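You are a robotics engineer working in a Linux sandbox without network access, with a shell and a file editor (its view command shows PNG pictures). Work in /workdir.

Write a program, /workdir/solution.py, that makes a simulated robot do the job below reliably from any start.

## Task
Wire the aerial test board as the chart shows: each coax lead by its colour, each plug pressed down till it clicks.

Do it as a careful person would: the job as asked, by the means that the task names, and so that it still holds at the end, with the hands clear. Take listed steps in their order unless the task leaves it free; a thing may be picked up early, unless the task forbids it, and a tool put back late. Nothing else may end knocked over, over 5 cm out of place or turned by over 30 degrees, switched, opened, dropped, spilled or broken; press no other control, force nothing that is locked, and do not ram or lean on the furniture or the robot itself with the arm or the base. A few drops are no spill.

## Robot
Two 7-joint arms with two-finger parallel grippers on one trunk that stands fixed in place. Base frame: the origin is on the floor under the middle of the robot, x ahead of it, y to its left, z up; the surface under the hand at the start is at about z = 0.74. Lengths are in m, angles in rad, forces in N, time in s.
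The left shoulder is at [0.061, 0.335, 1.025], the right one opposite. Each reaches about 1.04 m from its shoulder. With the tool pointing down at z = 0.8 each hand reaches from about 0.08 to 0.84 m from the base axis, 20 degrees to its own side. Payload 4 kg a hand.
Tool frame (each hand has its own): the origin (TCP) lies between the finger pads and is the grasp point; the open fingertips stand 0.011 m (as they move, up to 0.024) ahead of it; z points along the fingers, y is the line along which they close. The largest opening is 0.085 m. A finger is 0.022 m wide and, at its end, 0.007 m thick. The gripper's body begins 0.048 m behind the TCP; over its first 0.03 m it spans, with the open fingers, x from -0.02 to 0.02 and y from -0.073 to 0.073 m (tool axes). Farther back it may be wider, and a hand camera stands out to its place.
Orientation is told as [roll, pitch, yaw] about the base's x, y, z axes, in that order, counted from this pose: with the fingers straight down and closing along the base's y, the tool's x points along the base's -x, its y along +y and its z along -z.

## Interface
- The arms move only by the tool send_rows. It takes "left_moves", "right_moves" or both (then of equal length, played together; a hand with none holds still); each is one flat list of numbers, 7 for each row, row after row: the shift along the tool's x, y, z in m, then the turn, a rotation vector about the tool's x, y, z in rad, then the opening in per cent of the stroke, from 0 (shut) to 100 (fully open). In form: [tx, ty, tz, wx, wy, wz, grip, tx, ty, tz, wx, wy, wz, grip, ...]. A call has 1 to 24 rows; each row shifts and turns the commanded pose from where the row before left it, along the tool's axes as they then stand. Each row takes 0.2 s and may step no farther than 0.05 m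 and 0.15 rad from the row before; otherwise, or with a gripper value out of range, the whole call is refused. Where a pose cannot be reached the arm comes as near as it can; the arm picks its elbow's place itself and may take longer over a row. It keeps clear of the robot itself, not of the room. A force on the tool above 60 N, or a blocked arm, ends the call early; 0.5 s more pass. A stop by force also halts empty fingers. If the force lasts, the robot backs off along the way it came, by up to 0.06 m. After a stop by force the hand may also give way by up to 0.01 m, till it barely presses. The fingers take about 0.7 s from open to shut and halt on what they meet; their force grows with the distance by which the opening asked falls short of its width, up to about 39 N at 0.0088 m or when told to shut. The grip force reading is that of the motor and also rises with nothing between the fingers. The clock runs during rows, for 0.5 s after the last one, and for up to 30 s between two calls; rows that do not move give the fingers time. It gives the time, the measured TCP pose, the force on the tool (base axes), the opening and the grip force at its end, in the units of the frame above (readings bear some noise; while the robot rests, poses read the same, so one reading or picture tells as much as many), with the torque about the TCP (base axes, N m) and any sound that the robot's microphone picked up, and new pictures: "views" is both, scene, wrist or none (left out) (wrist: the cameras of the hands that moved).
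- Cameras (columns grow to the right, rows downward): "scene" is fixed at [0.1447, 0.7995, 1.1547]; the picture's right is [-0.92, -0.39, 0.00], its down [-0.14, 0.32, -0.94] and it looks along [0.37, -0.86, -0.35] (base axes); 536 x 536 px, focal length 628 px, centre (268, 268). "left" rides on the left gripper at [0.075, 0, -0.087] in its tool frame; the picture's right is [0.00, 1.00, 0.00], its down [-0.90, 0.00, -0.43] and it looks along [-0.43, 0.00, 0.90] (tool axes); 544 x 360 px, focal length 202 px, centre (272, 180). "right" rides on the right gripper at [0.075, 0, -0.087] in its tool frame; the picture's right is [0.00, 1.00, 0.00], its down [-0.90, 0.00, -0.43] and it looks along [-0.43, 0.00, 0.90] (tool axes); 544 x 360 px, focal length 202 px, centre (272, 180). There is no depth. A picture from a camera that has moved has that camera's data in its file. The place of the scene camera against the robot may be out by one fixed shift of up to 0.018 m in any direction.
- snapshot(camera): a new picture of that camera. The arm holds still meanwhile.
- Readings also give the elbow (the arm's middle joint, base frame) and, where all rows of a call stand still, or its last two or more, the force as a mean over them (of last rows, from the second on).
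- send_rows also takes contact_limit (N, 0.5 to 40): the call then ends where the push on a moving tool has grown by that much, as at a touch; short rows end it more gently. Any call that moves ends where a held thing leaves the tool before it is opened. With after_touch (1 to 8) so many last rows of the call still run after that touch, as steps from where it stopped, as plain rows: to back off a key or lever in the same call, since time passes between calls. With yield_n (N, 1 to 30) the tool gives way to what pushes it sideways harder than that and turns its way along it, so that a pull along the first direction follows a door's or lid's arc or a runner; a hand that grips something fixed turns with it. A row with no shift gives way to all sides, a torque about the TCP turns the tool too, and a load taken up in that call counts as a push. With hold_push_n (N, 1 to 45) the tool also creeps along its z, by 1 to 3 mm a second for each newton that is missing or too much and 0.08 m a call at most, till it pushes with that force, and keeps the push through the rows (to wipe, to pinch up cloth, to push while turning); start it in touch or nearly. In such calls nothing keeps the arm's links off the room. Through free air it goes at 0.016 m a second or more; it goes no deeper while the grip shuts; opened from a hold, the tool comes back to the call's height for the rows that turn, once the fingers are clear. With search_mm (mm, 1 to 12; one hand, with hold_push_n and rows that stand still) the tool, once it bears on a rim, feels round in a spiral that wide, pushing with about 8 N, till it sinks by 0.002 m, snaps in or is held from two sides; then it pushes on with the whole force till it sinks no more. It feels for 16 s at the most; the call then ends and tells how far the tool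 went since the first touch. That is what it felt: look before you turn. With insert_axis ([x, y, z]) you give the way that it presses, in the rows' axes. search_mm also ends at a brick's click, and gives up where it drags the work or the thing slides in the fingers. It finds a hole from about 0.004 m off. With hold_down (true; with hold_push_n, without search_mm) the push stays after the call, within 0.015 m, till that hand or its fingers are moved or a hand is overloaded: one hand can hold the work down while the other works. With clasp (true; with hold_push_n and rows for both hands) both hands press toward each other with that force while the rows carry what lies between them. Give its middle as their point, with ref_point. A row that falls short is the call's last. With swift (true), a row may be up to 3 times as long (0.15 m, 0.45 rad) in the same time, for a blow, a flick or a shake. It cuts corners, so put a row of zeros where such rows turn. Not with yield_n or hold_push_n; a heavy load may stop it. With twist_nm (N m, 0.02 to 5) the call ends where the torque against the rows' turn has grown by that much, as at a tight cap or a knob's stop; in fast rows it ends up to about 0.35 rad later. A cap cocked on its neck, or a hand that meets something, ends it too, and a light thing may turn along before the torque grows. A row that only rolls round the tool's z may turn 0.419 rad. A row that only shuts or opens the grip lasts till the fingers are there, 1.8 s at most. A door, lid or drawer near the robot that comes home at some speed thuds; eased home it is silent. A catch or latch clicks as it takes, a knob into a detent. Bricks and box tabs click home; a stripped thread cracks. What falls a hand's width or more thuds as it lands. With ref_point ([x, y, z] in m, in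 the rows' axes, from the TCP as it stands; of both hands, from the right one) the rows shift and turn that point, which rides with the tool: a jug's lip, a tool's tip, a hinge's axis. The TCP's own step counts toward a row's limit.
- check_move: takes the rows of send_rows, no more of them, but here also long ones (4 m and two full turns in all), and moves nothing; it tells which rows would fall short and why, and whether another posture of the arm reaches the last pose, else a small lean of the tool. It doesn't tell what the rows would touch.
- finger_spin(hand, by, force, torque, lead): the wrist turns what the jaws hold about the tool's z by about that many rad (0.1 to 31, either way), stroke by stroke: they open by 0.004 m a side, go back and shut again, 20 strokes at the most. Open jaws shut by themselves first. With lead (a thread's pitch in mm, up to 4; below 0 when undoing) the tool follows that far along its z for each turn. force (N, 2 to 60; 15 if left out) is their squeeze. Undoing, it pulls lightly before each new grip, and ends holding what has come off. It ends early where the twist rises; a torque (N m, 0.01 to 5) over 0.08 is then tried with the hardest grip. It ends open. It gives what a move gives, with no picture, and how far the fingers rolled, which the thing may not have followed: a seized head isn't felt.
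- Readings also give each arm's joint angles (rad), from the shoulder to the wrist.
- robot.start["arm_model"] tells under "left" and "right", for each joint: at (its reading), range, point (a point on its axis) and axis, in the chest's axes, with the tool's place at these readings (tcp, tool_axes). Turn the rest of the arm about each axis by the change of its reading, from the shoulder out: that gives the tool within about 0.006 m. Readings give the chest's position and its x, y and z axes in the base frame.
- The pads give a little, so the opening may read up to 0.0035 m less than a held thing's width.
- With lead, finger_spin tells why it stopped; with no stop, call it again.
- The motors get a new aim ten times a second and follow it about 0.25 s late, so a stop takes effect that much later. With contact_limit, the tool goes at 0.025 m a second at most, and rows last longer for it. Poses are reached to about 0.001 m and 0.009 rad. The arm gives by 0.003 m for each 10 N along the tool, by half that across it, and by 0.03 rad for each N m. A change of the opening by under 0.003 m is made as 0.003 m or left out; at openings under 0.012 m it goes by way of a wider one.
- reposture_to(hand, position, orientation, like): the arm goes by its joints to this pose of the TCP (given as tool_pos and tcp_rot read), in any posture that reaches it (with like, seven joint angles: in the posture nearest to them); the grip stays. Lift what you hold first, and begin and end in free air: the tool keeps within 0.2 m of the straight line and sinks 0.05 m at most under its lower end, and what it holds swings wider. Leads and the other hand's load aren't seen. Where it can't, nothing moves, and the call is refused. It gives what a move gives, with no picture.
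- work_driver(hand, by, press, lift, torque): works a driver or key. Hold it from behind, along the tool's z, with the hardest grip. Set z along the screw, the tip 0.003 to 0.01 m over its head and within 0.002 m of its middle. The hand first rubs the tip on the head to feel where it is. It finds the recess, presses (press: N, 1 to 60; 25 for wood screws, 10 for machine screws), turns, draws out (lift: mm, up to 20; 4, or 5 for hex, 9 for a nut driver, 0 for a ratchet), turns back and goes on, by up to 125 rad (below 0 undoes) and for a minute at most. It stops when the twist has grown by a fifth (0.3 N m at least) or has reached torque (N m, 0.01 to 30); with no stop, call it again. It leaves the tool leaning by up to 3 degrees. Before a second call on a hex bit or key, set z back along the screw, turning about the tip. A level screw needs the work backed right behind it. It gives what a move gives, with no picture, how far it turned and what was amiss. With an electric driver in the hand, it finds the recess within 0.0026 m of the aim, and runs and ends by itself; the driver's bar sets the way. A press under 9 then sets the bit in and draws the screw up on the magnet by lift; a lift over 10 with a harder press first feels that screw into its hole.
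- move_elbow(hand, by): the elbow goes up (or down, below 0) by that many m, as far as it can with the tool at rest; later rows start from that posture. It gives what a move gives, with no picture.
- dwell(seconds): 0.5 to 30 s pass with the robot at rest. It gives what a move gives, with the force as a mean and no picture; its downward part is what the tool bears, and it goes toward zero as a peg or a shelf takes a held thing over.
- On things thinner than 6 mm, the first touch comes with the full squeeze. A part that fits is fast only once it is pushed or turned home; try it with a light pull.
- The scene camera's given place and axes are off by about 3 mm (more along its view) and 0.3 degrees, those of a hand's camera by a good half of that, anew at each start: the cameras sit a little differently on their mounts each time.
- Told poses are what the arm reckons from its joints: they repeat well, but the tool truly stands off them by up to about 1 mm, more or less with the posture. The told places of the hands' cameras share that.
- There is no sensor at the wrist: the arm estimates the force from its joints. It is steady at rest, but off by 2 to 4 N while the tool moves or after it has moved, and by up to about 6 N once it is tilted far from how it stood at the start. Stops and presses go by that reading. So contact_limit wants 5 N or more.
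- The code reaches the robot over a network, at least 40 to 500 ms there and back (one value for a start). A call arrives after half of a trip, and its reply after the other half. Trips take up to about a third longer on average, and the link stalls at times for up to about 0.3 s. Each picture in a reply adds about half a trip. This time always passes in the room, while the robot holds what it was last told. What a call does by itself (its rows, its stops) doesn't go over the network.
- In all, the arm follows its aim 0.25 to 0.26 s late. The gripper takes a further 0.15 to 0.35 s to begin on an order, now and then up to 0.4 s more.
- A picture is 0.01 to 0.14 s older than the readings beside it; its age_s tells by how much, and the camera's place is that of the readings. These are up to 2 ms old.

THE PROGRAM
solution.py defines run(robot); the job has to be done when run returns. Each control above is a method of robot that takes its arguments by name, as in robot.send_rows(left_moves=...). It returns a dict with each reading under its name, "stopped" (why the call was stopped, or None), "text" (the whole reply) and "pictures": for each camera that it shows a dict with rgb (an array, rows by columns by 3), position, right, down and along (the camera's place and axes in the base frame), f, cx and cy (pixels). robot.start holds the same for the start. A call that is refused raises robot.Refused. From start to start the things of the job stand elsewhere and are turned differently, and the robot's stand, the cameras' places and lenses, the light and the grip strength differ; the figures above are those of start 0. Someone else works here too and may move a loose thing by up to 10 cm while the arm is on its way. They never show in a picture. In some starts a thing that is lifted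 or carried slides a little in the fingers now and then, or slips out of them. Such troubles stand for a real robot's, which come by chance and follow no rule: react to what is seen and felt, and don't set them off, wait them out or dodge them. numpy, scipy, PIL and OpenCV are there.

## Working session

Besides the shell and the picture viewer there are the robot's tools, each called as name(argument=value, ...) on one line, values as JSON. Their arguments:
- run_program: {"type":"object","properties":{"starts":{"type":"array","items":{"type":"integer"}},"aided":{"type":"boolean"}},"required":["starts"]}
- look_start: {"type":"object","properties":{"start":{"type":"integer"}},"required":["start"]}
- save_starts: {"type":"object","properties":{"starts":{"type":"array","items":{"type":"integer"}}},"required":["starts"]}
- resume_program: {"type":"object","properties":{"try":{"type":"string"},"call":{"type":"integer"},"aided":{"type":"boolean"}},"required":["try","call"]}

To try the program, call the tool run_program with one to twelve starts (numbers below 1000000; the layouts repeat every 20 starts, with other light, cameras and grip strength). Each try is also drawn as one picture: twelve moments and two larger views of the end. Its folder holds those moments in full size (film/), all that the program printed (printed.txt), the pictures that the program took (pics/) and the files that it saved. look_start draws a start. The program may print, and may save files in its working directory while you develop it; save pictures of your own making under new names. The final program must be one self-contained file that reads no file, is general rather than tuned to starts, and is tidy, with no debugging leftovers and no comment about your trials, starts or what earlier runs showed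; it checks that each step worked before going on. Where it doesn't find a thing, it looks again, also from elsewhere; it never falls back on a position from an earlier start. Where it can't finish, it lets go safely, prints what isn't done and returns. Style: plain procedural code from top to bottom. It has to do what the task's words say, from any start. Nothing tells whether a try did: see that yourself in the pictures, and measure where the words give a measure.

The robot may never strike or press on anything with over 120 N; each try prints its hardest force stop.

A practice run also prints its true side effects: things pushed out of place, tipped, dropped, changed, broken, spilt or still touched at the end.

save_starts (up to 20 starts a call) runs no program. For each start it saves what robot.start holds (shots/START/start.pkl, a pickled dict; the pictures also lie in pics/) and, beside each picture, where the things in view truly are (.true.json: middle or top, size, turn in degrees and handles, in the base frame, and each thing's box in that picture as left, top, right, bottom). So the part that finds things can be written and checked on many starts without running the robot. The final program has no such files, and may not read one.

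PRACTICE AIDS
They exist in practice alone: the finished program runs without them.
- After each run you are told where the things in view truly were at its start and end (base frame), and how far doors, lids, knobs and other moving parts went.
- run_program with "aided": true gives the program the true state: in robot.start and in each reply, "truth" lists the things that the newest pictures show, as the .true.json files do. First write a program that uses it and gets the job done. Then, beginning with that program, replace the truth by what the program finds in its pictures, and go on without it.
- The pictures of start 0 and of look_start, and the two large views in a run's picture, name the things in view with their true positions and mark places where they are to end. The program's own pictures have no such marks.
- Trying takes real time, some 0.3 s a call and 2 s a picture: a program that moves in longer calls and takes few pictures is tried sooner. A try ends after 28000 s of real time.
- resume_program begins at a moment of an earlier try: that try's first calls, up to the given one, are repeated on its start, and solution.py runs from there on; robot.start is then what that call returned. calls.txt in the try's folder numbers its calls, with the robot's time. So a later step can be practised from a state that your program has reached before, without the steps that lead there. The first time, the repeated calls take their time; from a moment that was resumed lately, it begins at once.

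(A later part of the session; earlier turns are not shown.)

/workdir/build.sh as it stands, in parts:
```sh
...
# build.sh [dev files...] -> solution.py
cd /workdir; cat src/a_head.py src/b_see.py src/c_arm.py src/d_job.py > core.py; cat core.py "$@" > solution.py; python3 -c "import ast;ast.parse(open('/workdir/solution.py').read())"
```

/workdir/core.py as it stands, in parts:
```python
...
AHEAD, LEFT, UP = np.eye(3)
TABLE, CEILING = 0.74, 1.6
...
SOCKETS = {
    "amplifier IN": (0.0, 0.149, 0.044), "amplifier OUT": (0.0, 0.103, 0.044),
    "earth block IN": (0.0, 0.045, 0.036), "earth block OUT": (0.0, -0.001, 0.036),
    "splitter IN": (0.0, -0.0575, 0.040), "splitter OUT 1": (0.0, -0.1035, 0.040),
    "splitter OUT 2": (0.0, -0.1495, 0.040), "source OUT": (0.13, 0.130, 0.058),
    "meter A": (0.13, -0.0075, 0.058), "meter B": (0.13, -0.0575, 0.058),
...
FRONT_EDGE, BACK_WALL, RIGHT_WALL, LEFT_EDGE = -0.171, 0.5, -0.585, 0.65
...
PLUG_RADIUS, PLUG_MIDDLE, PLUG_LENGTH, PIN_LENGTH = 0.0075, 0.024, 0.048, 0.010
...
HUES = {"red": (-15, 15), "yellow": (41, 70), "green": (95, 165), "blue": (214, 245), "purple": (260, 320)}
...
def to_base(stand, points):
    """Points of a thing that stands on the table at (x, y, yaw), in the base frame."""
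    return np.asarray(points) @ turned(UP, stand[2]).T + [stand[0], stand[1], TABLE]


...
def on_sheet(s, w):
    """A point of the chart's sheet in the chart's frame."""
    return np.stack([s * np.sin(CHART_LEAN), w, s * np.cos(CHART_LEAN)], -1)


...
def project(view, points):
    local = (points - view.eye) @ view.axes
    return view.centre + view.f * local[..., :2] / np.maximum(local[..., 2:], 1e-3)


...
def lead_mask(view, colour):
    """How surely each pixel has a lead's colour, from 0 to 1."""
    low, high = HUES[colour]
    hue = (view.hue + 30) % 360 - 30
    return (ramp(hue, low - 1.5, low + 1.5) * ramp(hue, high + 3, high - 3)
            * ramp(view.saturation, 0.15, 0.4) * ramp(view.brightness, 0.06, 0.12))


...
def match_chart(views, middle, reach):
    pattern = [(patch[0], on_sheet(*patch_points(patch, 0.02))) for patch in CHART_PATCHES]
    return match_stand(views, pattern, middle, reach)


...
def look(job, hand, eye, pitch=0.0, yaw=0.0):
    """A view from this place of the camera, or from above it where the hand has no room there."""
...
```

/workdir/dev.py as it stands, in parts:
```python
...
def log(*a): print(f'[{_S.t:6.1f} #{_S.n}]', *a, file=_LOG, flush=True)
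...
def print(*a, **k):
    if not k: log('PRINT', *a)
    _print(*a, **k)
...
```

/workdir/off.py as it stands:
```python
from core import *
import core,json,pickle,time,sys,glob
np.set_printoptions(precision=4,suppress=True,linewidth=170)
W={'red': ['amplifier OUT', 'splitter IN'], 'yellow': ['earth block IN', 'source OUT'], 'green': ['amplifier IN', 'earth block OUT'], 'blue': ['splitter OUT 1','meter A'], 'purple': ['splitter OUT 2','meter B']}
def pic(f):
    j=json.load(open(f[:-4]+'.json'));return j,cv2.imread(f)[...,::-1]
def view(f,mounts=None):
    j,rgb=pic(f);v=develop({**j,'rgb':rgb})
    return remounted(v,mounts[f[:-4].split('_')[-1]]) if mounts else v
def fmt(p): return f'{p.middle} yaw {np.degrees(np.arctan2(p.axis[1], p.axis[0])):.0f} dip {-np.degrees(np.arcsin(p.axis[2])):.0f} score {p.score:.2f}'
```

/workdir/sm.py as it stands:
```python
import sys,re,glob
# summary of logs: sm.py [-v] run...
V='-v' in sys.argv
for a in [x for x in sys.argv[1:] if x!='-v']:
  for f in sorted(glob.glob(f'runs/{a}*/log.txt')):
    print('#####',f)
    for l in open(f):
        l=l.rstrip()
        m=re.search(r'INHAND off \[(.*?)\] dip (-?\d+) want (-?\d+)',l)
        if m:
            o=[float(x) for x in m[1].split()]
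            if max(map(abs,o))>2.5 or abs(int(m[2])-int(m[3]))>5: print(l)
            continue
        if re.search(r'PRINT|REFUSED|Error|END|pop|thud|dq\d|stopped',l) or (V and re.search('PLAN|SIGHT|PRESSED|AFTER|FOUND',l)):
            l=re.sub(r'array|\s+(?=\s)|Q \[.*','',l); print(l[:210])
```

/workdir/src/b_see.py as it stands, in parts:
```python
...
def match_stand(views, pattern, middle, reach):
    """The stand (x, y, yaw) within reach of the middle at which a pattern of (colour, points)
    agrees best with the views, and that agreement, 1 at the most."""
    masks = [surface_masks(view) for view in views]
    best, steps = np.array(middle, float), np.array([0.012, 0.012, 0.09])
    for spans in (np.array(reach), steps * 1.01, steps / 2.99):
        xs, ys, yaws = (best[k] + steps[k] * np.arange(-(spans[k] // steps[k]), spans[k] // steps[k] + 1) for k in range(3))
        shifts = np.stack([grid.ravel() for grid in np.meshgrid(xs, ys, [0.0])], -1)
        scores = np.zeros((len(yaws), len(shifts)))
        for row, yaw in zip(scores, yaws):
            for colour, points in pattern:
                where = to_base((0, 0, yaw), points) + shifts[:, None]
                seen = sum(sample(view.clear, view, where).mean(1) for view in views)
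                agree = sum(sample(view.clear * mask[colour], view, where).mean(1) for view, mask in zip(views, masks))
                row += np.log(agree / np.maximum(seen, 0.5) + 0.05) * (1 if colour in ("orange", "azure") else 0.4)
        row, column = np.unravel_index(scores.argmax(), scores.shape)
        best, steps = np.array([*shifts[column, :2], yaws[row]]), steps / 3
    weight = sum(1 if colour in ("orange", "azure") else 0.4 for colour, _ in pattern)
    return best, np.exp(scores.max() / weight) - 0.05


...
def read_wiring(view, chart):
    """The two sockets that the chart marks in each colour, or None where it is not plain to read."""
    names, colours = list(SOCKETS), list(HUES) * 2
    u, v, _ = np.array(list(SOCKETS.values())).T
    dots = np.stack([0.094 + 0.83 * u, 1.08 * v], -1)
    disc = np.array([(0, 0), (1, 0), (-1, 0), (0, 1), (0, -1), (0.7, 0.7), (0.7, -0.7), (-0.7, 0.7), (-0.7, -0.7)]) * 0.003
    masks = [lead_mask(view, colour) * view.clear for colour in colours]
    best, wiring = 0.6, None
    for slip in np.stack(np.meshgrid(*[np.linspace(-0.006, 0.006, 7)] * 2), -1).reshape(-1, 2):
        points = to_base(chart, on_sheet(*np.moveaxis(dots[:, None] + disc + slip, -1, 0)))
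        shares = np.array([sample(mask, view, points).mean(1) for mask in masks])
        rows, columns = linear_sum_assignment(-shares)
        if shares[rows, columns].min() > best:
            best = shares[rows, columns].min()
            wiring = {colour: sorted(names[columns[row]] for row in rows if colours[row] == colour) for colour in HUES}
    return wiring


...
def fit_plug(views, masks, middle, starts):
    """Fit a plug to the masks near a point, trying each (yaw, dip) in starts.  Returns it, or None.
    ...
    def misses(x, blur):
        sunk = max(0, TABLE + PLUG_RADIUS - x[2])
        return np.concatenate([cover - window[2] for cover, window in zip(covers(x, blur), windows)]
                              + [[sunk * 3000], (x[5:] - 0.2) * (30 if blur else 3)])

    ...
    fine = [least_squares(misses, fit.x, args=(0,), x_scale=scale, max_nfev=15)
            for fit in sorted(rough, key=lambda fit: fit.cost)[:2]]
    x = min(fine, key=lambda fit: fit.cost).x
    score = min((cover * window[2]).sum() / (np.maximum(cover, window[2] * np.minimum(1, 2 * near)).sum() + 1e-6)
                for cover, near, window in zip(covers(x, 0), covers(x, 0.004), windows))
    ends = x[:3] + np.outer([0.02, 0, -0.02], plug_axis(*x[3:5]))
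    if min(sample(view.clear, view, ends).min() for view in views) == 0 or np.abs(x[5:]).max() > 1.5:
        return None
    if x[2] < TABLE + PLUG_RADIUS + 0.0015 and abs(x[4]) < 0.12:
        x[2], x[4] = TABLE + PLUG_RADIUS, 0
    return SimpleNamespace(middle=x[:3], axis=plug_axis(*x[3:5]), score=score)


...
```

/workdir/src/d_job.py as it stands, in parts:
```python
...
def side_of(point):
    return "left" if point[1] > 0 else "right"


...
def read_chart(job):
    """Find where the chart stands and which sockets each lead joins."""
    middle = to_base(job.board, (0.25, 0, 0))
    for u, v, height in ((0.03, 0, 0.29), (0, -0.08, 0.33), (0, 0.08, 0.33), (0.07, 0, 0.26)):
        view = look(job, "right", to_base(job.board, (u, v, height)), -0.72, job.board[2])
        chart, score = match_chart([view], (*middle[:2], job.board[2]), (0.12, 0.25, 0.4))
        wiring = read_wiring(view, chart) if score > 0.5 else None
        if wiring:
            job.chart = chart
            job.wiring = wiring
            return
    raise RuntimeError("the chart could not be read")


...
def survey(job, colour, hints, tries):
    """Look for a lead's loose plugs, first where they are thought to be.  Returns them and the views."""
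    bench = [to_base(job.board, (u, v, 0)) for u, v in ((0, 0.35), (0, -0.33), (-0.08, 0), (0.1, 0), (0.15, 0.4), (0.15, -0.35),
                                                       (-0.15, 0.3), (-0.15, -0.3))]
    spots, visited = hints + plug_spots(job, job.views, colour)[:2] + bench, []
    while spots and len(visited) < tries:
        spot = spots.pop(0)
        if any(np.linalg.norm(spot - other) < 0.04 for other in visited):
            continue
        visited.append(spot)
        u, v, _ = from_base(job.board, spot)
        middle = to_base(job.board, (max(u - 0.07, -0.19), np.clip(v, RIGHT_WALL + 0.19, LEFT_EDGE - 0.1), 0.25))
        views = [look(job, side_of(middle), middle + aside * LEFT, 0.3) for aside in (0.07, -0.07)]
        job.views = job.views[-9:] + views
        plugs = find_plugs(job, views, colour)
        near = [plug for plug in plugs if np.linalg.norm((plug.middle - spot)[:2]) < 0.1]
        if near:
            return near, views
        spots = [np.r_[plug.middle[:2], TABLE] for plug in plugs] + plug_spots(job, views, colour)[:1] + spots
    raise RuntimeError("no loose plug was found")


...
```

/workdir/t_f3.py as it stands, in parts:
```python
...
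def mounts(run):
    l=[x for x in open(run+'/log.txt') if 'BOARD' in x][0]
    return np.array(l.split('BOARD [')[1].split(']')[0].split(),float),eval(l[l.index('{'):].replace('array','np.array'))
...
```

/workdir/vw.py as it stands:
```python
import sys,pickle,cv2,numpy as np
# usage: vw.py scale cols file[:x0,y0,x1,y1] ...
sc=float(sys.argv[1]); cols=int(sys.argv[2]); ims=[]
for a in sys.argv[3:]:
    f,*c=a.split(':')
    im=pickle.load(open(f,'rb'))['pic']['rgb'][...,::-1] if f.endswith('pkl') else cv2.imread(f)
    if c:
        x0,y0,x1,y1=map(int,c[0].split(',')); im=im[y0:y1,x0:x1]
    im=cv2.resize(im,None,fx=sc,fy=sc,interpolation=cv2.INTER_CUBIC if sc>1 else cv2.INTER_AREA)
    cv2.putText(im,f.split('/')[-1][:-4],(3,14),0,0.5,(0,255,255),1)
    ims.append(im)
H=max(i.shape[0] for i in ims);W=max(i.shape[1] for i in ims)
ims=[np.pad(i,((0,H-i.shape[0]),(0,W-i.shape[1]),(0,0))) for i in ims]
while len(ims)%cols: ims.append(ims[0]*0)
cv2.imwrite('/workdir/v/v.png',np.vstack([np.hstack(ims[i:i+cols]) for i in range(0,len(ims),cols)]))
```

run_program(starts=[0,1,4], aided=true)

```text
start 0: the program ran to its end; ended at 2769 s after 1348 calls; force stops 0; side effects: none; picture: runs/012_start0/film.png
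truly, at the start (base frame, m): yellow coax lead middle [0.466, 0.191, 0.743]; yellow coax plug middle [0.365, 0.203, 0.747], turned -84.0 degrees; yellow coax plug middle [0.369, 0.16, 0.747], turned -84.0 degrees; green coax lead middle [0.573, 0.23, 0.743]; green coax plug middle [0.478, 0.194, 0.747], turned -57.0 degrees; green coax plug middle [0.502, 0.157, 0.747], turned -57.0 degrees; red coax lead middle [0.609, 0.338, 0.743]; red coax plug middle [0.527, 0.399, 0.747], turned -114.0 degrees; red coax plug middle [0.51, 0.358, 0.747], turned -114.0 degrees; blue coax lead middle [0.525, -0.473, 0.743]; blue coax plug middle [0.427, -0.446, 0.747], turned -93.0 degrees; blue coax plug middle [0.425, -0.49, 0.747], turned -93.0 degrees; purple coax lead middle [0.454, -0.272, 0.75]; purple coax plug middle [0.354, -0.245, 0.747], turned -65.0 degrees; purple coax plug middle [0.372, -0.285, 0.747], turned -65.0 degrees; wiring chart middle [0.78, -0.071, 0.873], turned -91.0 degrees
truly, at the end (base frame, m): yellow coax lead middle [0.669, 0.084, 0.828]; yellow coax plug middle [0.594, 0.128, 0.753], turned -123.0 degrees; yellow coax plug middle [0.6, 0.045, 0.812], turned -69.0 degrees; green coax lead middle [0.469, 0.223, 0.743]; green coax plug middle [0.404, 0.131, 0.748], turned -23.0 degrees; green coax plug middle [0.521, 0.124, 0.747], turned 15.0 degrees; red coax lead middle [0.492, -0.063, 0.857]; red coax plug middle [0.47, 0.018, 0.798], turned -66.0 degrees; red coax plug middle [0.47, -0.143, 0.794], turned -17.0 degrees; blue coax lead middle [0.554, -0.106, 0.834]; blue coax plug middle [0.471, -0.188, 0.794], turned -131.0 degrees; blue coax plug middle [0.601, -0.092, 0.812], turned -115.0 degrees; purple coax lead middle [0.454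, -0.272, 0.75]; purple coax plug middle [0.354, -0.245, 0.747], turned -65.0 degrees; purple coax plug middle [0.372, -0.285, 0.747], turned -65.0 degrees
purple lead: no loose plug was found
purple lead: no loose plug was found
purple lead: no loose plug was found
purple lead: no loose plug was found
purple lead: no loose plug was found
purple lead: no loose plug was found
purple lead: no loose plug was found
purple lead: no loose plug was found
yellow lead: no loose plug was found; drawing its first plug out again
yellow lead: no hand can bring the plug to its socket
yellow lead: no loose plug was found; drawing its first plug out again
yellow lead: no hand can bring the plug to its socket
yellow lead: the left hand has no room to look; drawing its first plug out again
yellow lead: no hand can bring the plug to its socket
yellow lead: no loose plug was found; drawing its first plug out again
yellow lead: no hand can bring the plug to its socket
yellow lead: no loose plug was found; drawing its first plug out again
yellow lead: no hand can bring the plug to its socket
yellow lead: no loose plug was found; drawing its first plug out again
yellow lead: no hand can bring the plug to its socket
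yellow lead: the left hand has no room to look; drawing its first plug out again
yellow lead: no hand can bring the plug to its socket
red lead: no loose plug was found; drawing its first plug out again
green lead: no loose plug was found
green lead: no loose plug was found
green lead: no loose plug was found
green lead: no loose plug was found
green lead: no loose plug was found
green lead: no loose plug was found
green lead: no loose plug was found
green lead: no loose plug was found
seated: 5

start 1: the program ran to its end; ended at 776 s after 431 calls; force stops 0; side effects: none; picture: runs/012_start1/film.png
truly, at the start (base frame, m): yellow coax lead middle [0.454, 0.316, 0.743]; yellow coax plug middle [0.354, 0.335, 0.747], turned -89.0 degrees; yellow coax plug middle [0.355, 0.292, 0.747], turned -89.0 degrees; green coax lead middle [0.516, 0.19, 0.743]; green coax plug middle [0.44, 0.253, 0.747], turned -124.0 degrees; green coax plug middle [0.415, 0.217, 0.747], turned -124.0 degrees; red coax lead middle [0.479, 0.444, 0.743]; red coax plug middle [0.377, 0.444, 0.747], turned -77.0 degrees; red coax plug middle [0.386, 0.401, 0.747], turned -77.0 degrees; blue coax lead middle [0.387, -0.272, 0.743]; blue coax plug middle [0.289, -0.243, 0.747], turned -95.0 degrees; blue coax plug middle [0.286, -0.286, 0.747], turned -95.0 degrees; purple coax lead middle [0.516, -0.265, 0.743]; purple coax plug middle [0.415, -0.28, 0.747], turned -68.0 degrees; purple coax plug middle [0.432, -0.32, 0.747], turned -70.0 degrees; wiring chart middle [0.736, -0.088, 0.873], turned -94.0 degrees
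truly, at the end (base frame, m): yellow coax lead middle [0.454, 0.315, 0.743]; yellow coax plug middle [0.354, 0.335, 0.748], turned -89.0 degrees; yellow coax plug middle [0.355, 0.291, 0.748], turned -90.0 degrees; green coax lead middle [0.669, 0.369, 0.744]; green coax plug middle [0.58, 0.316, 0.747], turned -50.0 degrees; green coax plug middle [0.609, 0.299, 0.748], turned -75.0 degrees; red coax lead middle [0.399, -0.046, 0.824]; red coax plug middle [0.42, -0.094, 0.794], turned -128.0 degrees; red coax plug middle [0.419, 0.067, 0.798], turned -58.0 degrees; blue coax lead middle [0.501, -0.051, 0.837]; blue coax plug middle [0.421, -0.138, 0.795], turned -115.0 degrees; blue coax plug middle [0.55, -0.041, 0.813], turned -124.0 degrees; purple coax lead middle [0.502, -0.102, 0.83]; purple coax plug middle [0.42, -0.183, 0.795], turned -128.0 degrees; purple coax plug middle [0.551, -0.092, 0.813], turned -123.0 degrees
purple lead: no loose plug was found; drawing its first plug out again
yellow lead: the left hand has no room to look
yellow lead: the left hand has no room to look
yellow lead: the left hand has no room to look
yellow lead: the left hand has no room to look
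yellow lead: the left hand has no room to look
yellow lead: the left hand has no room to look
yellow lead: the left hand has no room to look
yellow lead: the left hand has no room to look
green lead: the plug did not click
green lead: no hand can bring the plug to its socket
green lead: no hand can bring the plug to its socket
green lead: no hand can bring the plug to its socket
green lead: no hand can bring the plug to its socket
green lead: no hand can bring the plug to its socket
green lead: no hand can bring the plug to its socket
green lead: no hand can bring the plug to its socket
seated: 6

start 4: the program crashed; ended at 59 s after 26 calls; force stops 0; side effects: none; picture: runs/012_start4/film.png
truly, at the start (base frame, m): yellow coax lead middle [0.531, 0.175, 0.743]; yellow coax plug middle [0.443, 0.226, 0.747], turned -108.0 degrees; yellow coax plug middle [0.43, 0.185, 0.747], turned -108.0 degrees; green coax lead middle [0.385, 0.144, 0.743]; green coax plug middle [0.282, 0.131, 0.747], turned -62.0 degrees; green coax plug middle [0.302, 0.092, 0.747], turned -62.0 degrees; red coax lead middle [0.353, 0.309, 0.743]; red coax plug middle [0.251, 0.317, 0.747], turned -82.0 degrees; red coax plug middle [0.257, 0.273, 0.747], turned -82.0 degrees; blue coax lead middle [0.545, -0.465, 0.745]; blue coax plug middle [0.451, -0.494, 0.747], turned -61.0 degrees; blue coax plug middle [0.458, -0.52, 0.747], turned -68.0 degrees; purple coax lead middle [0.545, -0.405, 0.745]; purple coax plug middle [0.445, -0.371, 0.747], turned -99.0 degrees; purple coax plug middle [0.448, -0.413, 0.747], turned -101.0 degrees; wiring chart middle [0.748, -0.142, 0.873], turned -96.0 degrees
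truly, at the end (base frame, m): yellow coax lead middle [0.531, 0.175, 0.743]; yellow coax plug middle [0.443, 0.226, 0.747], turned -108.0 degrees; yellow coax plug middle [0.43, 0.185, 0.747], turned -108.0 degrees; green coax lead middle [0.385, 0.144, 0.743]; green coax plug middle [0.282, 0.131, 0.747], turned -62.0 degrees; green coax plug middle [0.302, 0.092, 0.747], turned -62.0 degrees; red coax lead middle [0.353, 0.309, 0.743]; red coax plug middle [0.251, 0.317, 0.747], turned -82.0 degrees; red coax plug middle [0.257, 0.273, 0.747], turned -82.0 degrees; blue coax lead middle [0.545, -0.465, 0.745]; blue coax plug middle [0.451, -0.494, 0.747], turned -61.0 degrees; blue coax plug middle [0.458, -0.52, 0.747], turned -68.0 degrees; purple coax lead middle [0.545, -0.405, 0.745]; purple coax plug middle [0.445, -0.371, 0.747], turned -99.0 degrees; purple coax plug middle [0.448, -0.413, 0.747], turned -101.0 degrees; wiring chart middle [0.748, -0.142, 0.873], turned -96.0 degrees
Traceback (most recent call last):
  File "solution.py", line 1248, in run
    try: (_resume if RESUME else _run)(_Proxy(robot))
         ~~~~~~~~~~~~~~~~~~~~~~~~~~~~~^^^^^^^^^^^^^^^
  File "solution.py", line 1163, in run
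    read_chart(job)
    ~~~~~~~~~~^^^^^
  File "solution.py", line 801, in read_chart
    raise RuntimeError("the chart could not be read")
RuntimeError: the chart could not be read
```

```bash
cd /workdir; python3 sm.py -v 012_start1 | grep -v "FOUND none\|no room\|no hand" | head -70; grep END runs/012*/log.txt; grep -h match_chart runs/012_start4/log.txt | cut -c1-330; ls -la --time-style=full-iso runs/012*/log.txt
```

```text
##### runs/012_start1/log.txt
[ 71.6 #40] FOUND purple [ 0.4145 -0.2797 0.7475] yaw -158 dip -0 score 0.85 ERR [-0.5 0.3 0.5] dyaw -0 truedip 0
[ 71.6 #40] PLAN right splitter OUT 2 cost 4.9 lean 38 gyaw 22 yaw -45 gap 0.023 land [ 0.4194 -0.43 0.74 ] plug [ 0.4145 -0.2797 0.7475]
[ 79.0 #45] SIGHT [ 0.4132 -0.2802 0.7475] yaw -159 dip -0 score 0.91 ERR [-1.8 -0.2 0.5] dyaw -1 truedip 0
[ 116.8 #69] send r [0.4058, -0.1712, 0.8068] [ 2. -53. -48.] F [-0.4, 0.8, 3.9] gap 0.0147 the right tool went since the first touch: [-0.0002, -0.0001, -0.0032] | stopped in row 5 (right hand): it sank and be
[ 120.3 #70] send r [0.407, -0.1707, 0.8012] [ 1. -54. -49.] F [-0.6, 1.6, 4.9] gap 0.0147 heard: snap | stopped in row 15 (right hand): the force on the tool changed by as much as was asked; the commanded pose
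[ 120.3 #70] PRESSED True off [ 1.2 0.7 -3.8]
[ 126.8 #75] AFTER [(([ 0.42 , -0.185, 0.794]), -222.0, 89), (([ 0.433, -0.33 , 0.752]), -129.0, 19)]
[ 138.0 #81] FOUND purple [ 0.4324 -0.3298 0.7509] yaw -139 dip 21 score 0.86 ERR [-0.6 0.2 -1.1] dyaw -10 truedip 19
[ 147.1 #89] PRINT purple lead: no loose plug was found; drawing its first plug out again
[ 147.1 #89] PLAN right splitter OUT 2 cost 2.0 lean 45 gyaw -105 yaw -105 gap 0.032 land [ 0.4194 -0.43 0.74 ] plug [ 0.4194 -0.185 0.794 ]
[ 165.9 #97] send r [0.4236, -0.1678, 0.8483] [ 0. -45. -105.] F [-1.5, 1.8, 1.2] gap 0.0147 heard: pop 
[ 193.3 #114] send r [0.425, -0.1685, 0.8117] [ -2. -47. -101.] F [-1.9, -0.4, 2.4] gap 0.0147 the right tool went since the first touch: [0.0007, -0.0011, -0.0036] | stopped in row 5 (right hand): it sank and 
[ 196.5 #115] send r [0.4242, -0.1679, 0.8067] [ -1. -48. -101.] F [-1.8, 2.7, 2.6] gap 0.0147 heard: snap | stopped in row 13 (right hand): the force on the tool changed by as much as was asked; the commanded 
[ 196.5 #115] PRESSED True off [ 0.1 -0.6 -1.4]
[ 203.3 #120] AFTER [(([ 0.42 , -0.186, 0.794]), -218.0, 87), (([ 0.379, -0.368, 0.751]), -132.0, 18)]
[ 215.4 #127] FOUND purple [ 0.3781 -0.3677 0.7511] yaw -141 dip 20 score 0.88 ERR [-0.9 0.3 0.1] dyaw -9 truedip 18
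[ 215.4 #127] PLAN right meter B cost 2.5 lean 45 gyaw 39 yaw -60 gap 0.032 land None plug [ 0.3781 -0.3677 0.7511]
[ 229.6 #135] SIGHT [ 0.3783 -0.3679 0.7496] yaw -141 dip 23 score 0.91 ERR [-0.7 0.1 -1.4] dyaw -9 truedip 18
[ 238.3 #141] INHAND off [-1.3  0.2 -1.9] dip 17 want 24
[ 242.6 #143] INHAND off [-1.   0.8 -2.2] dip 38 want 45
[ 246.7 #145] INHAND off [-0.6 -0.4 -1.5] dip 61 want 68
[ 249.5 #147] INHAND off [-1.5  0.4 -2.3] dip 83 want 90
[ 249.5 #148] INHAND off [-1.5  0.4 -2.3] dip 83 want 90
[ 259.2 #151] send r [0.5414, -0.0797, 0.829] [ 1. -47. -60.] F [1.9, 1.4, 2.2] gap 0.0147 the right tool went since the first touch: [0.0013, -0.0025, -0.0049] | stopped in row 5 (right hand): it sank and bear
[ 262.9 #152] send r [0.5418, -0.0786, 0.8237] [ 1. -47. -61.] F [-0.8, 1.3, 3.0] gap 0.0147 heard: snap | stopped in row 16 (right hand): the force on the tool changed by as much as was asked; the commanded po
[ 262.9 #152] PRESSED True off [ 1.6 -1.5 -2.4]
[ 269.9 #157] AFTER [(([ 0.421, -0.184, 0.795]), -218.0, 85), (([ 0.551, -0.092, 0.813]), -213.0, 86)]
[ 278.1 #162] FOUND blue [ 0.2888 -0.2428 0.7475] yaw 175 dip -0 score 0.90 ERR [-0.2 0.2 -0.5] dyaw 0 truedip 0
[ 278.1 #162] PLAN right splitter OUT 1 cost 2.2 lean 38 gyaw -5 yaw -30 gap 0.032 land [ 0.5634 -0.3372 0.74 ] plug [ 0.2888 -0.2428 0.7475]
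[ 285.0 #167] SIGHT [ 0.2878 -0.2426 0.7475] yaw 175 dip -0 score 0.91 ERR [-1.2 0.4 -0.5] dyaw -0 truedip 0
[ 324.1 #191] send r [0.4035, -0.1286, 0.8066] [ -3. -54. -27.] F [0.6, 0.8, 2.4] gap 0.0147 the right tool went since the first touch: [0.0004, 0.0006, -0.0044] | stopped in row 5 (right hand): it sank and bea
[ 327.4 #192] send r [0.403, -0.1298, 0.8022] [ -0. -54. -27.] F [0.9, -0.5, 3.7] gap 0.0147 heard: snap | stopped in row 13 (right hand): the force on the tool changed by as much as was asked; the commanded po
[ 327.4 #192] PRESSED True off [ 0.3 -0.4 -2.8]
[ 334.2 #197] AFTER [(([ 0.42 , -0.139, 0.794]), -205.0, 89), (([ 0.5 , -0.301, 0.752]), -99.0, 18)]
[ 345.5 #203] FOUND blue [ 0.4987 -0.3012 0.7516] yaw -109 dip 18 score 0.89 ERR [-1.3 -0.2 -0.4] dyaw -10 truedip 18
[ 345.5 #203] PLAN right meter A cost 2.3 lean 45 gyaw 71 yaw -60 gap 0.032 land None plug [ 0.4987 -0.3012 0.7516]
[ 351.1 #208] SIGHT [ 0.4986 -0.3014 0.7484] yaw -109 dip 21 score 0.90 ERR [-1.4 -0.4 -3.6] dyaw -10 truedip 18
[ 360.1 #214] INHAND off [ 0.2  0.  -3.7] dip 18 want 21
[ 364.2 #216] INHAND off [ 0.9  0.2 -3.8] dip 42 want 45
[ 368.2 #218] INHAND off [ 0.5 -0.8 -3.9] dip 65 want 68
[ 386.3 #224] send r [0.5414, -0.0302, 0.8299] [ 2. -46. -62.] F [0.1, 0.4, 3.6] gap 0.0147 the right tool went since the first touch: [0.0016, -0.0028, -0.0054] | stopped in row 5 (right hand): it sank and bea
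[ 390.2 #225] send r [0.5423, -0.0291, 0.8251] [ 1. -46. -62.] F [-0.6, 1.9, 2.4] gap 0.0147 heard: snap | stopped in row 17 (right hand): the force on the tool changed by as much as was asked; the commanded po
[ 390.2 #225] PRESSED True off [ 2.1 -2. -1. ]
[ 396.6 #230] AFTER [(([ 0.421, -0.138, 0.795]), -205.0, 86), (([ 0.55 , -0.041, 0.813]), -214.0, 85)]
[ 465.9 #262] FOUND red [0.3867 0.4014 0.7475] yaw -167 dip -0 score 0.88 ERR [0.7 0.4 0.5] dyaw -0 truedip 0
[ 465.9 #262] PLAN left amplifier OUT cost 1.3 lean 45 gyaw 13 yaw 30 gap 0.032 land [0.5632 0.2657 0.74 ] plug [0.3867 0.4014 0.7475]
[ 473.7 #267] SIGHT [0.3857 0.401 0.7475] yaw -167 dip -0 score 0.85 ERR [-0.3 0. 0.5] dyaw -0 truedip 0
[ 511.2 #291] send l [0.4025, 0.0574, 0.8154] [ 1. -46. 28.] F [2.9, -1.1, -1.4] gap 0.0147 the left tool went since the first touch: [-0.0012, -0.0011, -0.0027] | stopped in row 5 (left hand): it sank and bear
[ 514.7 #292] send l [0.4036, 0.0586, 0.8097] [ 0. -47. 29.] F [2.3, 0.7, 0.2] gap 0.0147 heard: snap | stopped in row 14 (left hand): the force on the tool changed by as much as was asked; the commanded pose n
[ 514.7 #292] PRESSED True off [ 0.2 0.3 -2.4]
[ 521.5 #297] AFTER [(([0.542, 0.204, 0.755]), 67.0, 29), (([0.42 , 0.068, 0.798]), -147.0, 88)]
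[ 532.3 #303] FOUND red [0.5421 0.2043 0.7541] yaw 90 dip 21 score 0.88 ERR [ 0.1 0.3 -0.9] dyaw 23 truedip 29
[ 532.3 #303] PLAN left splitter IN cost 6.8 lean 38 gyaw -90 yaw 0 gap 0.023 land None plug [0.5421 0.2043 0.7541]
[ 548.7 #311] SIGHT [0.5421 0.2042 0.753 ] yaw 88 dip 31 score 0.91 ERR [ 0.1 0.2 -2. ] dyaw 21 truedip 29
[ 561.4 #319] INHAND off [-0.3  0.  -2.7] dip 35 want 37
[ 568.4 #323] INHAND off [-0.3  0.1 -2.7] dip 76 want 78
[ 570.2 #325] INHAND off [-0.2  0.  -3. ] dip 88 want 90
[ 579.1 #329] send l [0.4037, -0.0926, 0.808] [ -1. -53. 1.] F [2.8, -2.1, 0.4] gap 0.0147 the left tool went since the first touch: [0.0037, 0.0007, -0.0053] | stopped in row 5 (left hand): it sank and bears a
[ 583.0 #330] send l [0.4031, -0.0929, 0.8027] [ -0. -54. 1.] F [1.0, -0.4, 1.3] gap 0.0147 heard: snap | stopped in row 16 (left hand): the force on the tool changed by as much as was asked; the commanded pose
[ 583.0 #330] PRESSED True off [ 3. 0.1 -2.3]
[ 589.9 #335] AFTER [(([ 0.42 , -0.094, 0.794]), -218.0, 87), (([0.419, 0.067, 0.798]), -148.0, 85)]
[ 603.3 #344] FOUND green [0.4151 0.2165 0.7475] yaw 146 dip -0 score 0.85 ERR [ 0.1 -0.5 0.5] dyaw 0 truedip 0
[ 603.3 #344] PLAN left amplifier IN cost 4.5 lean 31 gyaw -34 yaw 15 gap 0.032 land [0.5831 0.2956 0.74 ] plug [0.4151 0.2165 0.7475]
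[ 623.5 #353] SIGHT [0.4149 0.2168 0.7475] yaw 146 dip -0 score 0.88 ERR [-0.1 -0.2 0.5] dyaw -0 truedip 0
[ 660.1 #375] send l [0.403, 0.1092, 0.8094] [ 1. -61. 15.] F [2.0, -2.6, -2.1] gap 0.0147 the left tool went since the first touch: [0.0024, 0.0002, -0.0034] | stopped in row 5 (left hand): it sank and bears a
[ 662.8 #376] send l [0.4033, 0.1095, 0.8083] [ -0. -61. 16.] F [2.6, -2.4, -1.1] gap 0.0147 stopped in row 11 (left hand): the force on the tool changed by as much as was asked; the commanded pose now lies on 
[ 675.4 #380] send l [0.405, 0.1101, 0.8109] [ 0. -60. 15.] F [2.6, -2.4, -2.0] gap 0.0147 the left tool went since the first touch: [0.0043, 0.0019, -0.0039] | stopped in row 5 (left hand): it sank and bears a
[ 678.1 #381] send l [0.405, 0.11, 0.8098] [ 0. -60. 15.] F [3.2, -2.2, -0.4] gap 0.0147 stopped in row 11 (left hand): the force on the tool changed by as much as was asked; the commanded pose now lies on the 
[ 696.9 #385] send l [0.4076, 0.1106, 0.8103] [ -2. -61. 20.] F [4.2, -0.9, 0.9] gap 0.0147 the left tool went since the first touch: [0.0071, 0.0017, -0.004] | stopped in row 5 (left hand): it sank and bears a
runs/012_start0/log.txt:[2768.5 #1348] END real 1262
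runs/012_start1/log.txt:[ 775.5 #431] END real 495
runs/012_start4/log.txt:[  57.6 #26] END real 28
[  44.7 #19] match_chart (array([ 0.6453, -0.1312, -0.0885]), np.float64(0.8987332038524327)) [{'name': 'wiring chart', 'centre': [0.748, -0.142, 0.873], 'size': [0.42, 0.193, 0.265], 'yaw': -96.0, 'tilt': 0, 'foot_top_z': [0.74, 1.005]}]
[  50.4 #22] match_chart (array([ 0.6519, -0.1259, -0.1485]), np.float64(0.9094469613826051)) [{'name': 'wiring chart', 'centre': [0.748, -0.142, 0.873], 'size': [0.42, 0.193, 0.265], 'yaw': -96.0, 'tilt': 0, 'foot_top_z': [0.74, 1.005]}]
[  54.9 #24] match_chart (array([ 0.6453, -0.1272, -0.0985]), np.float64(0.8851665235018771)) [{'name': 'wiring chart', 'centre': [0.748, -0.142, 0.873], 'size': [0.42, 0.193, 0.265], 'yaw': -96.0, 'tilt': 0, 'foot_top_z': [0.74, 1.005]}]
[  57.6 #26] match_chart (array([ 0.6453, -0.1325, -0.0985]), np.float64(0.9249697942299827)) [{'name': 'wiring chart', 'centre': [0.748, -0.142, 0.873], 'size': [0.42, 0.193, 0.265], 'yaw': -96.0, 'tilt': 0, 'foot_top_z': [0.74, 1.005]}]
-rw-r--r-- 1 agent agent 187047 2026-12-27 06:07:56.996538294 +0000 runs/012_start0/log.txt
-rw-r--r-- 1 agent agent  68246 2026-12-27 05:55:09.678794370 +0000 runs/012_start1/log.txt
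-rw-r--r-- 1 agent agent   4374 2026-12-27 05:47:22.154779915 +0000 runs/012_start4/log.txt
```

```bash
cd /workdir; ls runs/012_start4/pics/*.png | tail -4; ls runs/012_start0/pics/*.png | sed -n 10,14p; python3 vw.py 1.5 2 $(ls runs/012_start4/pics/*.png | tail -4 | sed -n '1p;4p') $(ls runs/012_start0/pics/*.png | sed -n '11p;12p'); grep -n "FOUND" runs/012_start0/log.txt | head -3 | cut -c1-200
```

```text
runs/012_start4/pics/026_right.png
runs/012_start4/pics/030_right.png
runs/012_start4/pics/032_right.png
runs/012_start4/pics/035_right.png
runs/012_start0/pics/029_right.png
runs/012_start0/pics/032_right.png
runs/012_start0/pics/034_right.png
runs/012_start0/pics/041_left.png
runs/012_start0/pics/043_left.png
32:[  53.7 #26] FOUND none purple [(array([ 0.354, -0.245,  0.747]), -155.0, 0), (array([ 0.372, -0.285,  0.747]), -155.0, 0)]
40:[  67.5 #33] FOUND none purple [(array([ 0.354, -0.245,  0.747]), -155.0, 0), (array([ 0.372, -0.285,  0.747]), -155.0, 0)]
48:[  81.7 #40] FOUND purple [ 0.3725 -0.2852  0.7475] yaw -156 dip -0 score 0.86 ERR [ 0.5 -0.2  0.5] dyaw -1 truedip 0
```

View /workdir/v/v.png

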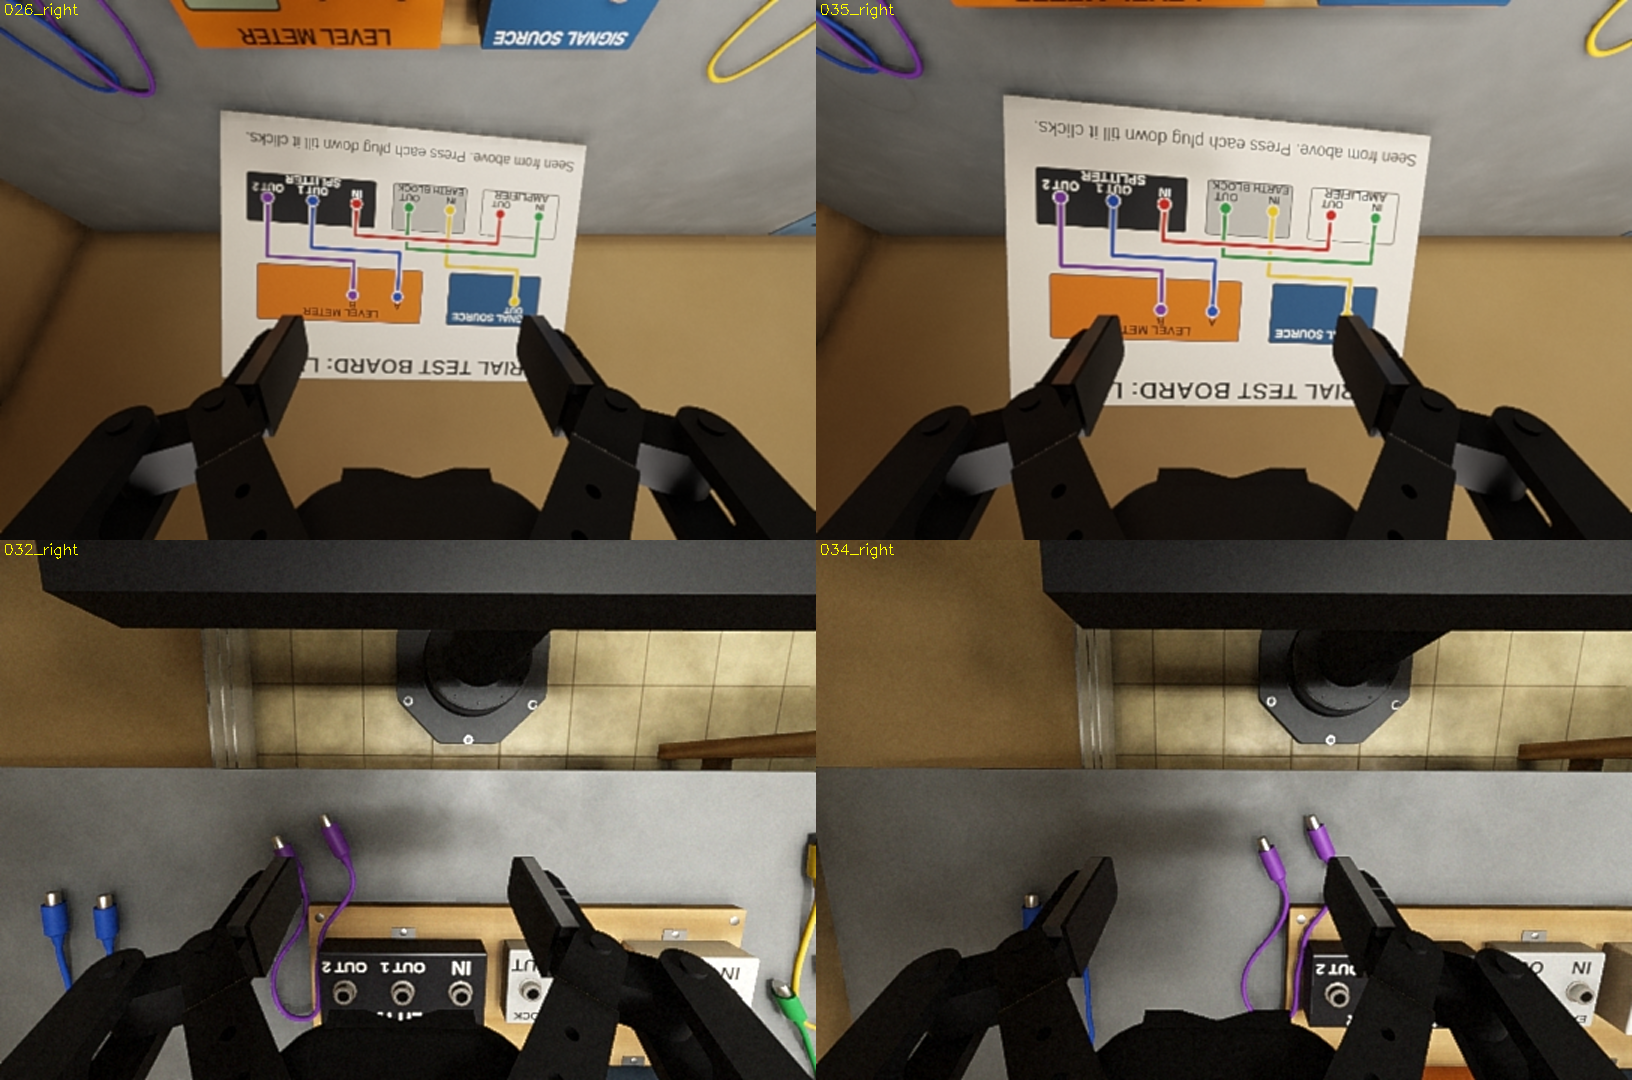

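```bash
cd /workdir; cat t_f3.py | head -20; cat > t_ch.py <<'E'
from off import *
for f in sorted(glob.glob('runs/012_start4/pics/*.png'))[-4:]:
    v=view(f);chart,score=match_chart([v],(0.62,-0.135,0),(0.12,0.25,0.4));print(chart,score)
    u,w,_=np.array(list(SOCKETS.values())).T;dots=np.stack([0.094+0.83*u,1.08*w],-1)
    px=project(v,to_base(chart,on_sheet(*dots.T)))
    im=cv2.resize(cv2.imread(f),None,fx=4,fy=4,interpolation=cv2.INTER_NEAREST)
    for p in px: cv2.circle(im,tuple(int(x) for x in (p+.5)*4),3,(255,255,0),-1)
    m=np.max([lead_mask(v,c) for c in HUES],0);m=cv2.resize((m*255).astype(np.uint8),None,fx=4,fy=4,interpolation=cv2.INTER_NEAREST)
    cv2.imwrite('v/v.png',np.vstack([im[400:900,560:1600],cv2.cvtColor(m,8)[400:900,560:1600]]))
    for c,p in zip(SOCKETS,px):
        x,y=np.rint(p).astype(int);print(c,v.hue[y,x].round(),v.saturation[y,x].round(2),end='; ')
    break
E
python3 t_ch.py
```

```text
from off import *
import re
def mounts(run):
    l=[x for x in open(run+'/log.txt') if 'BOARD' in x][0]
    return np.array(l.split('BOARD [')[1].split(']')[0].split(),float),eval(l[l.index('{'):].replace('array','np.array'))
def overlay(V,F,c,p,half=30):
    ims=[]
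    for v,fn in zip(V,F):
        m=lead_mask(v,c);e=v.eye;w,val,size=plug_window(v,m,p.middle)
        cov=plug_cover(p.middle,p.axis,e,w,0.6*size,0.35*size);px=np.rint(project(v,e+w)).astype(int)
        im=np.zeros((360,544,3));im[...,2]=m;im[px[:,1],px[:,0],1]=cov
        k=np.rint(project(v,p.middle)).astype(int);sl=np.s_[k[1]:k[1]+2*half,k[0]:k[0]+2*half];P=((half,half),(half,half),(0,0))
        ims.append(np.vstack([np.pad(pic(fn)[1],P)[sl][...,::-1],np.pad(np.uint8(im*255),P)[sl]]))
    cv2.imwrite('v/v.png',cv2.resize(np.hstack(ims),None,fx=5,fy=5,interpolation=0))
if __name__=='__main__':
    b,M=mounts('runs/011_start0');F=[f'runs/011_start0/pics/{k}_right.png' for k in sys.argv[1:]];V=[view(f,M) for f in F]
    T=np.array([.508,-.404,.757])
    for sub in ([0,1],[0,2],[1,2],[0,1,2]):
        p=fit_plug([V[i] for i in sub],[lead_mask(V[i],'purple') for i in sub],T,[(np.radians(-68),.45)]);print(sub,fmt(p))
    for v in V: print(v.eye,project(v,T),project(v,p.middle))
[ 0.652  -0.1283 -0.11  ] 0.9628189579376214
amplifier IN 132.0 0.58; amplifier OUT 3.0 0.77; earth block IN 51.0 0.75; earth block OUT 133.0 0.63; splitter IN 3.0 0.79; splitter OUT 1 223.0 0.76; splitter OUT 2 277.0 0.64; source OUT 52.0 0.75; meter A 224.0 0.72; meter B 276.0 0.6; 
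```

View /workdir/v/v.png

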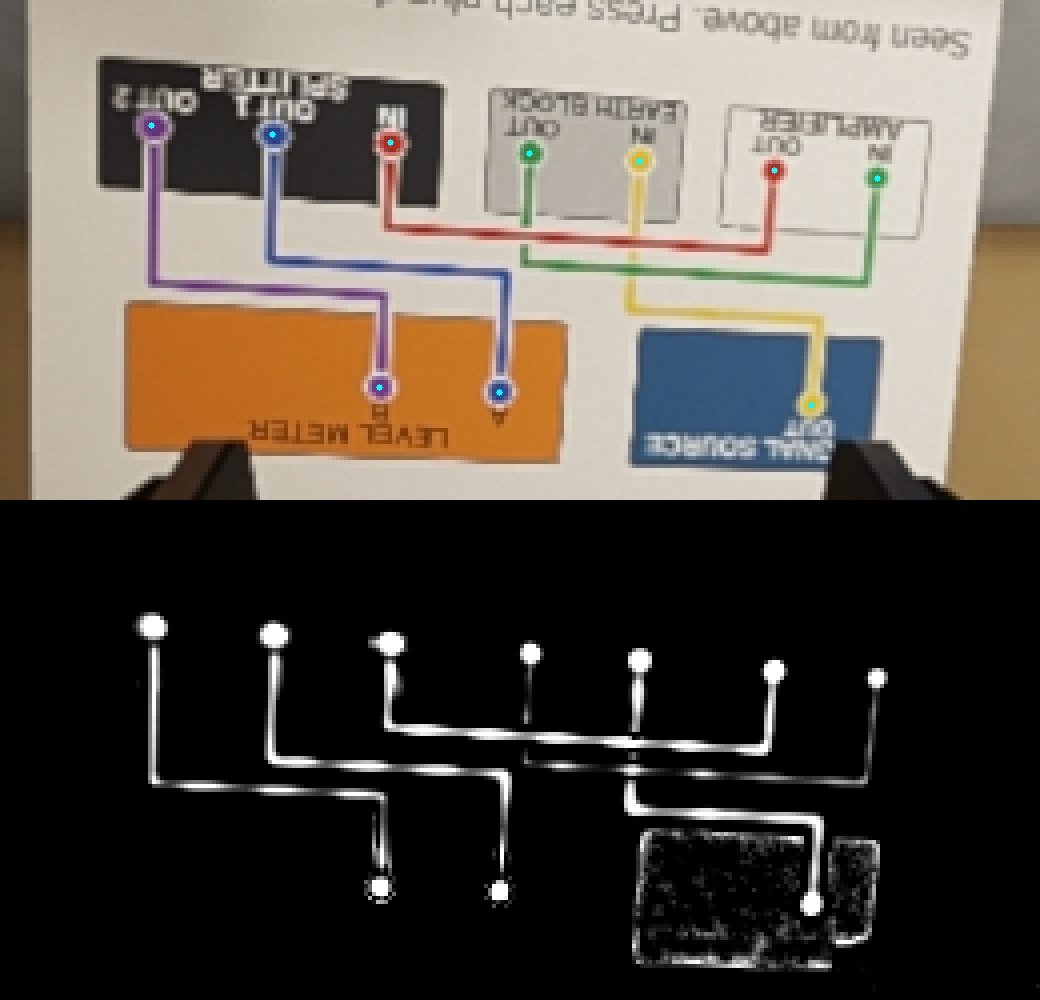

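```bash
cd /workdir; ls runs/012_start1/pics | head -12 | tr '\n' ' '; python3 - <<'E'
def sub(f,a,b):
    s=open(f).read(); assert s.count(a)==1,(f,a,s.count(a)); open(f,'w').write(s.replace(a,b))
sub('src/b_see.py',"for spans in (np.array(reach), steps * 1.01, steps / 2.99):","for spans in (np.array(reach), steps * 2.01, steps * 0.67):")
sub('src/b_see.py',"""    for slip in np.stack(np.meshgrid(*[np.linspace(-0.006, 0.006, 7)] * 2), -1).reshape(-1, 2):
        points = to_base(chart, on_sheet(*np.moveaxis(dots[:, None] + disc + slip, -1, 0)))
""","""    slips = np.linspace(-0.008, 0.008, 9)
    for slip in np.stack(np.meshgrid(slips, slips, [0, -0.03, 0.03]), -1).reshape(-1, 3):
        points = to_base(chart + slip, on_sheet(*np.moveaxis(dots[:, None] + disc, -1, 0)))
""")
sub('src/d_job.py',"""    for u, v, height in ((0.03, 0, 0.29), (0, -0.08, 0.33), (0, 0.08, 0.33), (0.07, 0, 0.26)):
        view = look(job, "right", to_base(job.board, (u, v, height)), -0.72, job.board[2])
""","""    for u, v, height in ((0.02, 0, 0.29), (0, -0.08, 0.33), (0, 0.08, 0.33), (0.05, 0, 0.26), (-0.06, 0, 0.3)):
        view = look(job, "right", to_base(job.board, (u, v, height)), -0.88, job.board[2])
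""")
sub('src/d_job.py',"""(max(u - 0.07, -0.19), np.clip(v, RIGHT_WALL + 0.19, LEFT_EDGE - 0.1), 0.25))
        views = [look(job, side_of(middle), middle + aside * LEFT, 0.3) for aside in (0.07, -0.07)]
""","""(max(u - 0.035, -0.13), np.clip(v, RIGHT_WALL + 0.19, LEFT_EDGE - 0.1), 0.26))
        try:
            views = [look(job, side_of(middle), middle + aside * LEFT) for aside in (0.07, -0.07)]
        except RuntimeError:
            continue
""")
E
./build.sh; cat > ds.py <<'E'
from off import *
import re,os
from t_f3 import mounts
def pics(run):
    return [f for f in sorted(glob.glob(run+'/pics/*.png')) if not os.path.basename(f).startswith('000')]
def sights(run,key='SIGHT'):
    """(colour, files, true middle, true dip, est middle, yaw, dip)"""
    P=pics(run);out=[];last=[];colour=None
    for l in open(run+'/log.txt'):
        m=re.search(r'=== SEAT (\w+)',l)
        if m: colour=m[1]
        m=re.search(r'snap (left|right) pic (\d+)',l)
        if m: last=last[-1:]+[P[int(m[2])-1]]
        m=re.search(key+r' .*?\[(.*?)\] yaw (\S+) dip (\S+) score (\S+) ERR \[(.*?)\] dyaw \S+ truedip (\S+)',l)
        if m:
            e=np.array(m[1].split(),float);out.append((colour,list(last),e-np.array(m[5].split(),float)/1000,float(m[6]),e,float(m[2]),float(m[3])))
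    return out
E
cat > t_s.py <<'E'
from ds import *
import inspect
src=inspect.getsource(fit_plug).replace("if x[2] < TABLE + PLUG_RADIUS + 0.0015 and abs(x[4]) < 0.12:","if 0:").replace("sunk * 3000","0").replace("score=score","score=score,sw=x[5:]")
exec(src)
for run in sys.argv[1:]:
    b,M=mounts(run)
    for c,F,T,d,e,y,dd in sights(run):
        V=[view(f,M) for f in F];p=fit_plug(V,[lead_mask(v,c) for v in V],e,[np.radians([y,dd])])
        print(c,[f[-13:-4] for f in F],((p.middle-T)*1000).round(1),'dip %.0f true %.0f'%(-np.degrees(np.arcsin(p.axis[2])),d),p.score.round(2),p.sw.round(2),[(project(v,p.middle)-project(v,T)).round(1) for v in V])
E
python3 t_s.py runs/012_start1 runs/012_start0
```

```text
000_left.json 000_left.png 000_right.json 000_right.png 000_scene.json 000_scene.png 005_left.json 005_left.png 008_left.json 008_left.png 012_left.json 012_left.png purple ['056_right', '058_right'] [-1.7 -0.1  0.3] dip -2 true 0 0.91 [0.13 0.06] [array([ 0.5, -1.6]), array([ 0.5, -1.6])]
purple ['157_right', '159_right'] [-0.7  0.1 -1.4] dip 24 true 18 0.91 [-0.14 -0.07] [array([ 0.8, -0.7]), array([ 0.3, -0.7])]
blue ['191_right', '194_right'] [-1.2  0.4 -0.4] dip -2 true 0 0.91 [0.16 0.07] [array([ 0.4, -1.1]), array([ 0.1, -1.1])]
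blue ['234_right', '236_right'] [-1.4 -0.4 -3.5] dip 21 true 18 0.9 [0.03 0.09] [array([ 1.7, -1.3]), array([ 0.5, -1.3])]
red ['/298_left', '/300_left'] [-0.5 -0.1 -1.3] dip 1 true 0 0.86 [0.53 0.18] [array([ 0.3, -0.3]), array([-0.2, -0.3])]
red ['/342_left', '/344_left'] [ 0.1  0.2 -2. ] dip 31 true 29 0.91 [0.24 0.61] [array([ 0.4, -0.7]), array([-0.3, -0.7])]
green ['/386_left', '/388_left'] [-0.1 -0.2 -1.4] dip -1 true 0 0.88 [-0.2  -0.13] [array([ 0., -0.]), array([-0.5, -0. ])]Traceback (most recent call last):
  File "/workdir/t_s.py", line 9, in <module>
    print(c,[f[-13:-4] for f in F],((p.middle-T)*1000).round(1),'dip %.0f true %.0f'%(-np.degrees(np.arcsin(p.axis[2])),d),p.score.round(2),p.sw.round(2),[(project(v,p.middle)-project(v,T)).round(1) for v in V])
                                     ^^^^^^^^
AttributeError: 'NoneType' object has no attribute 'middle'
```

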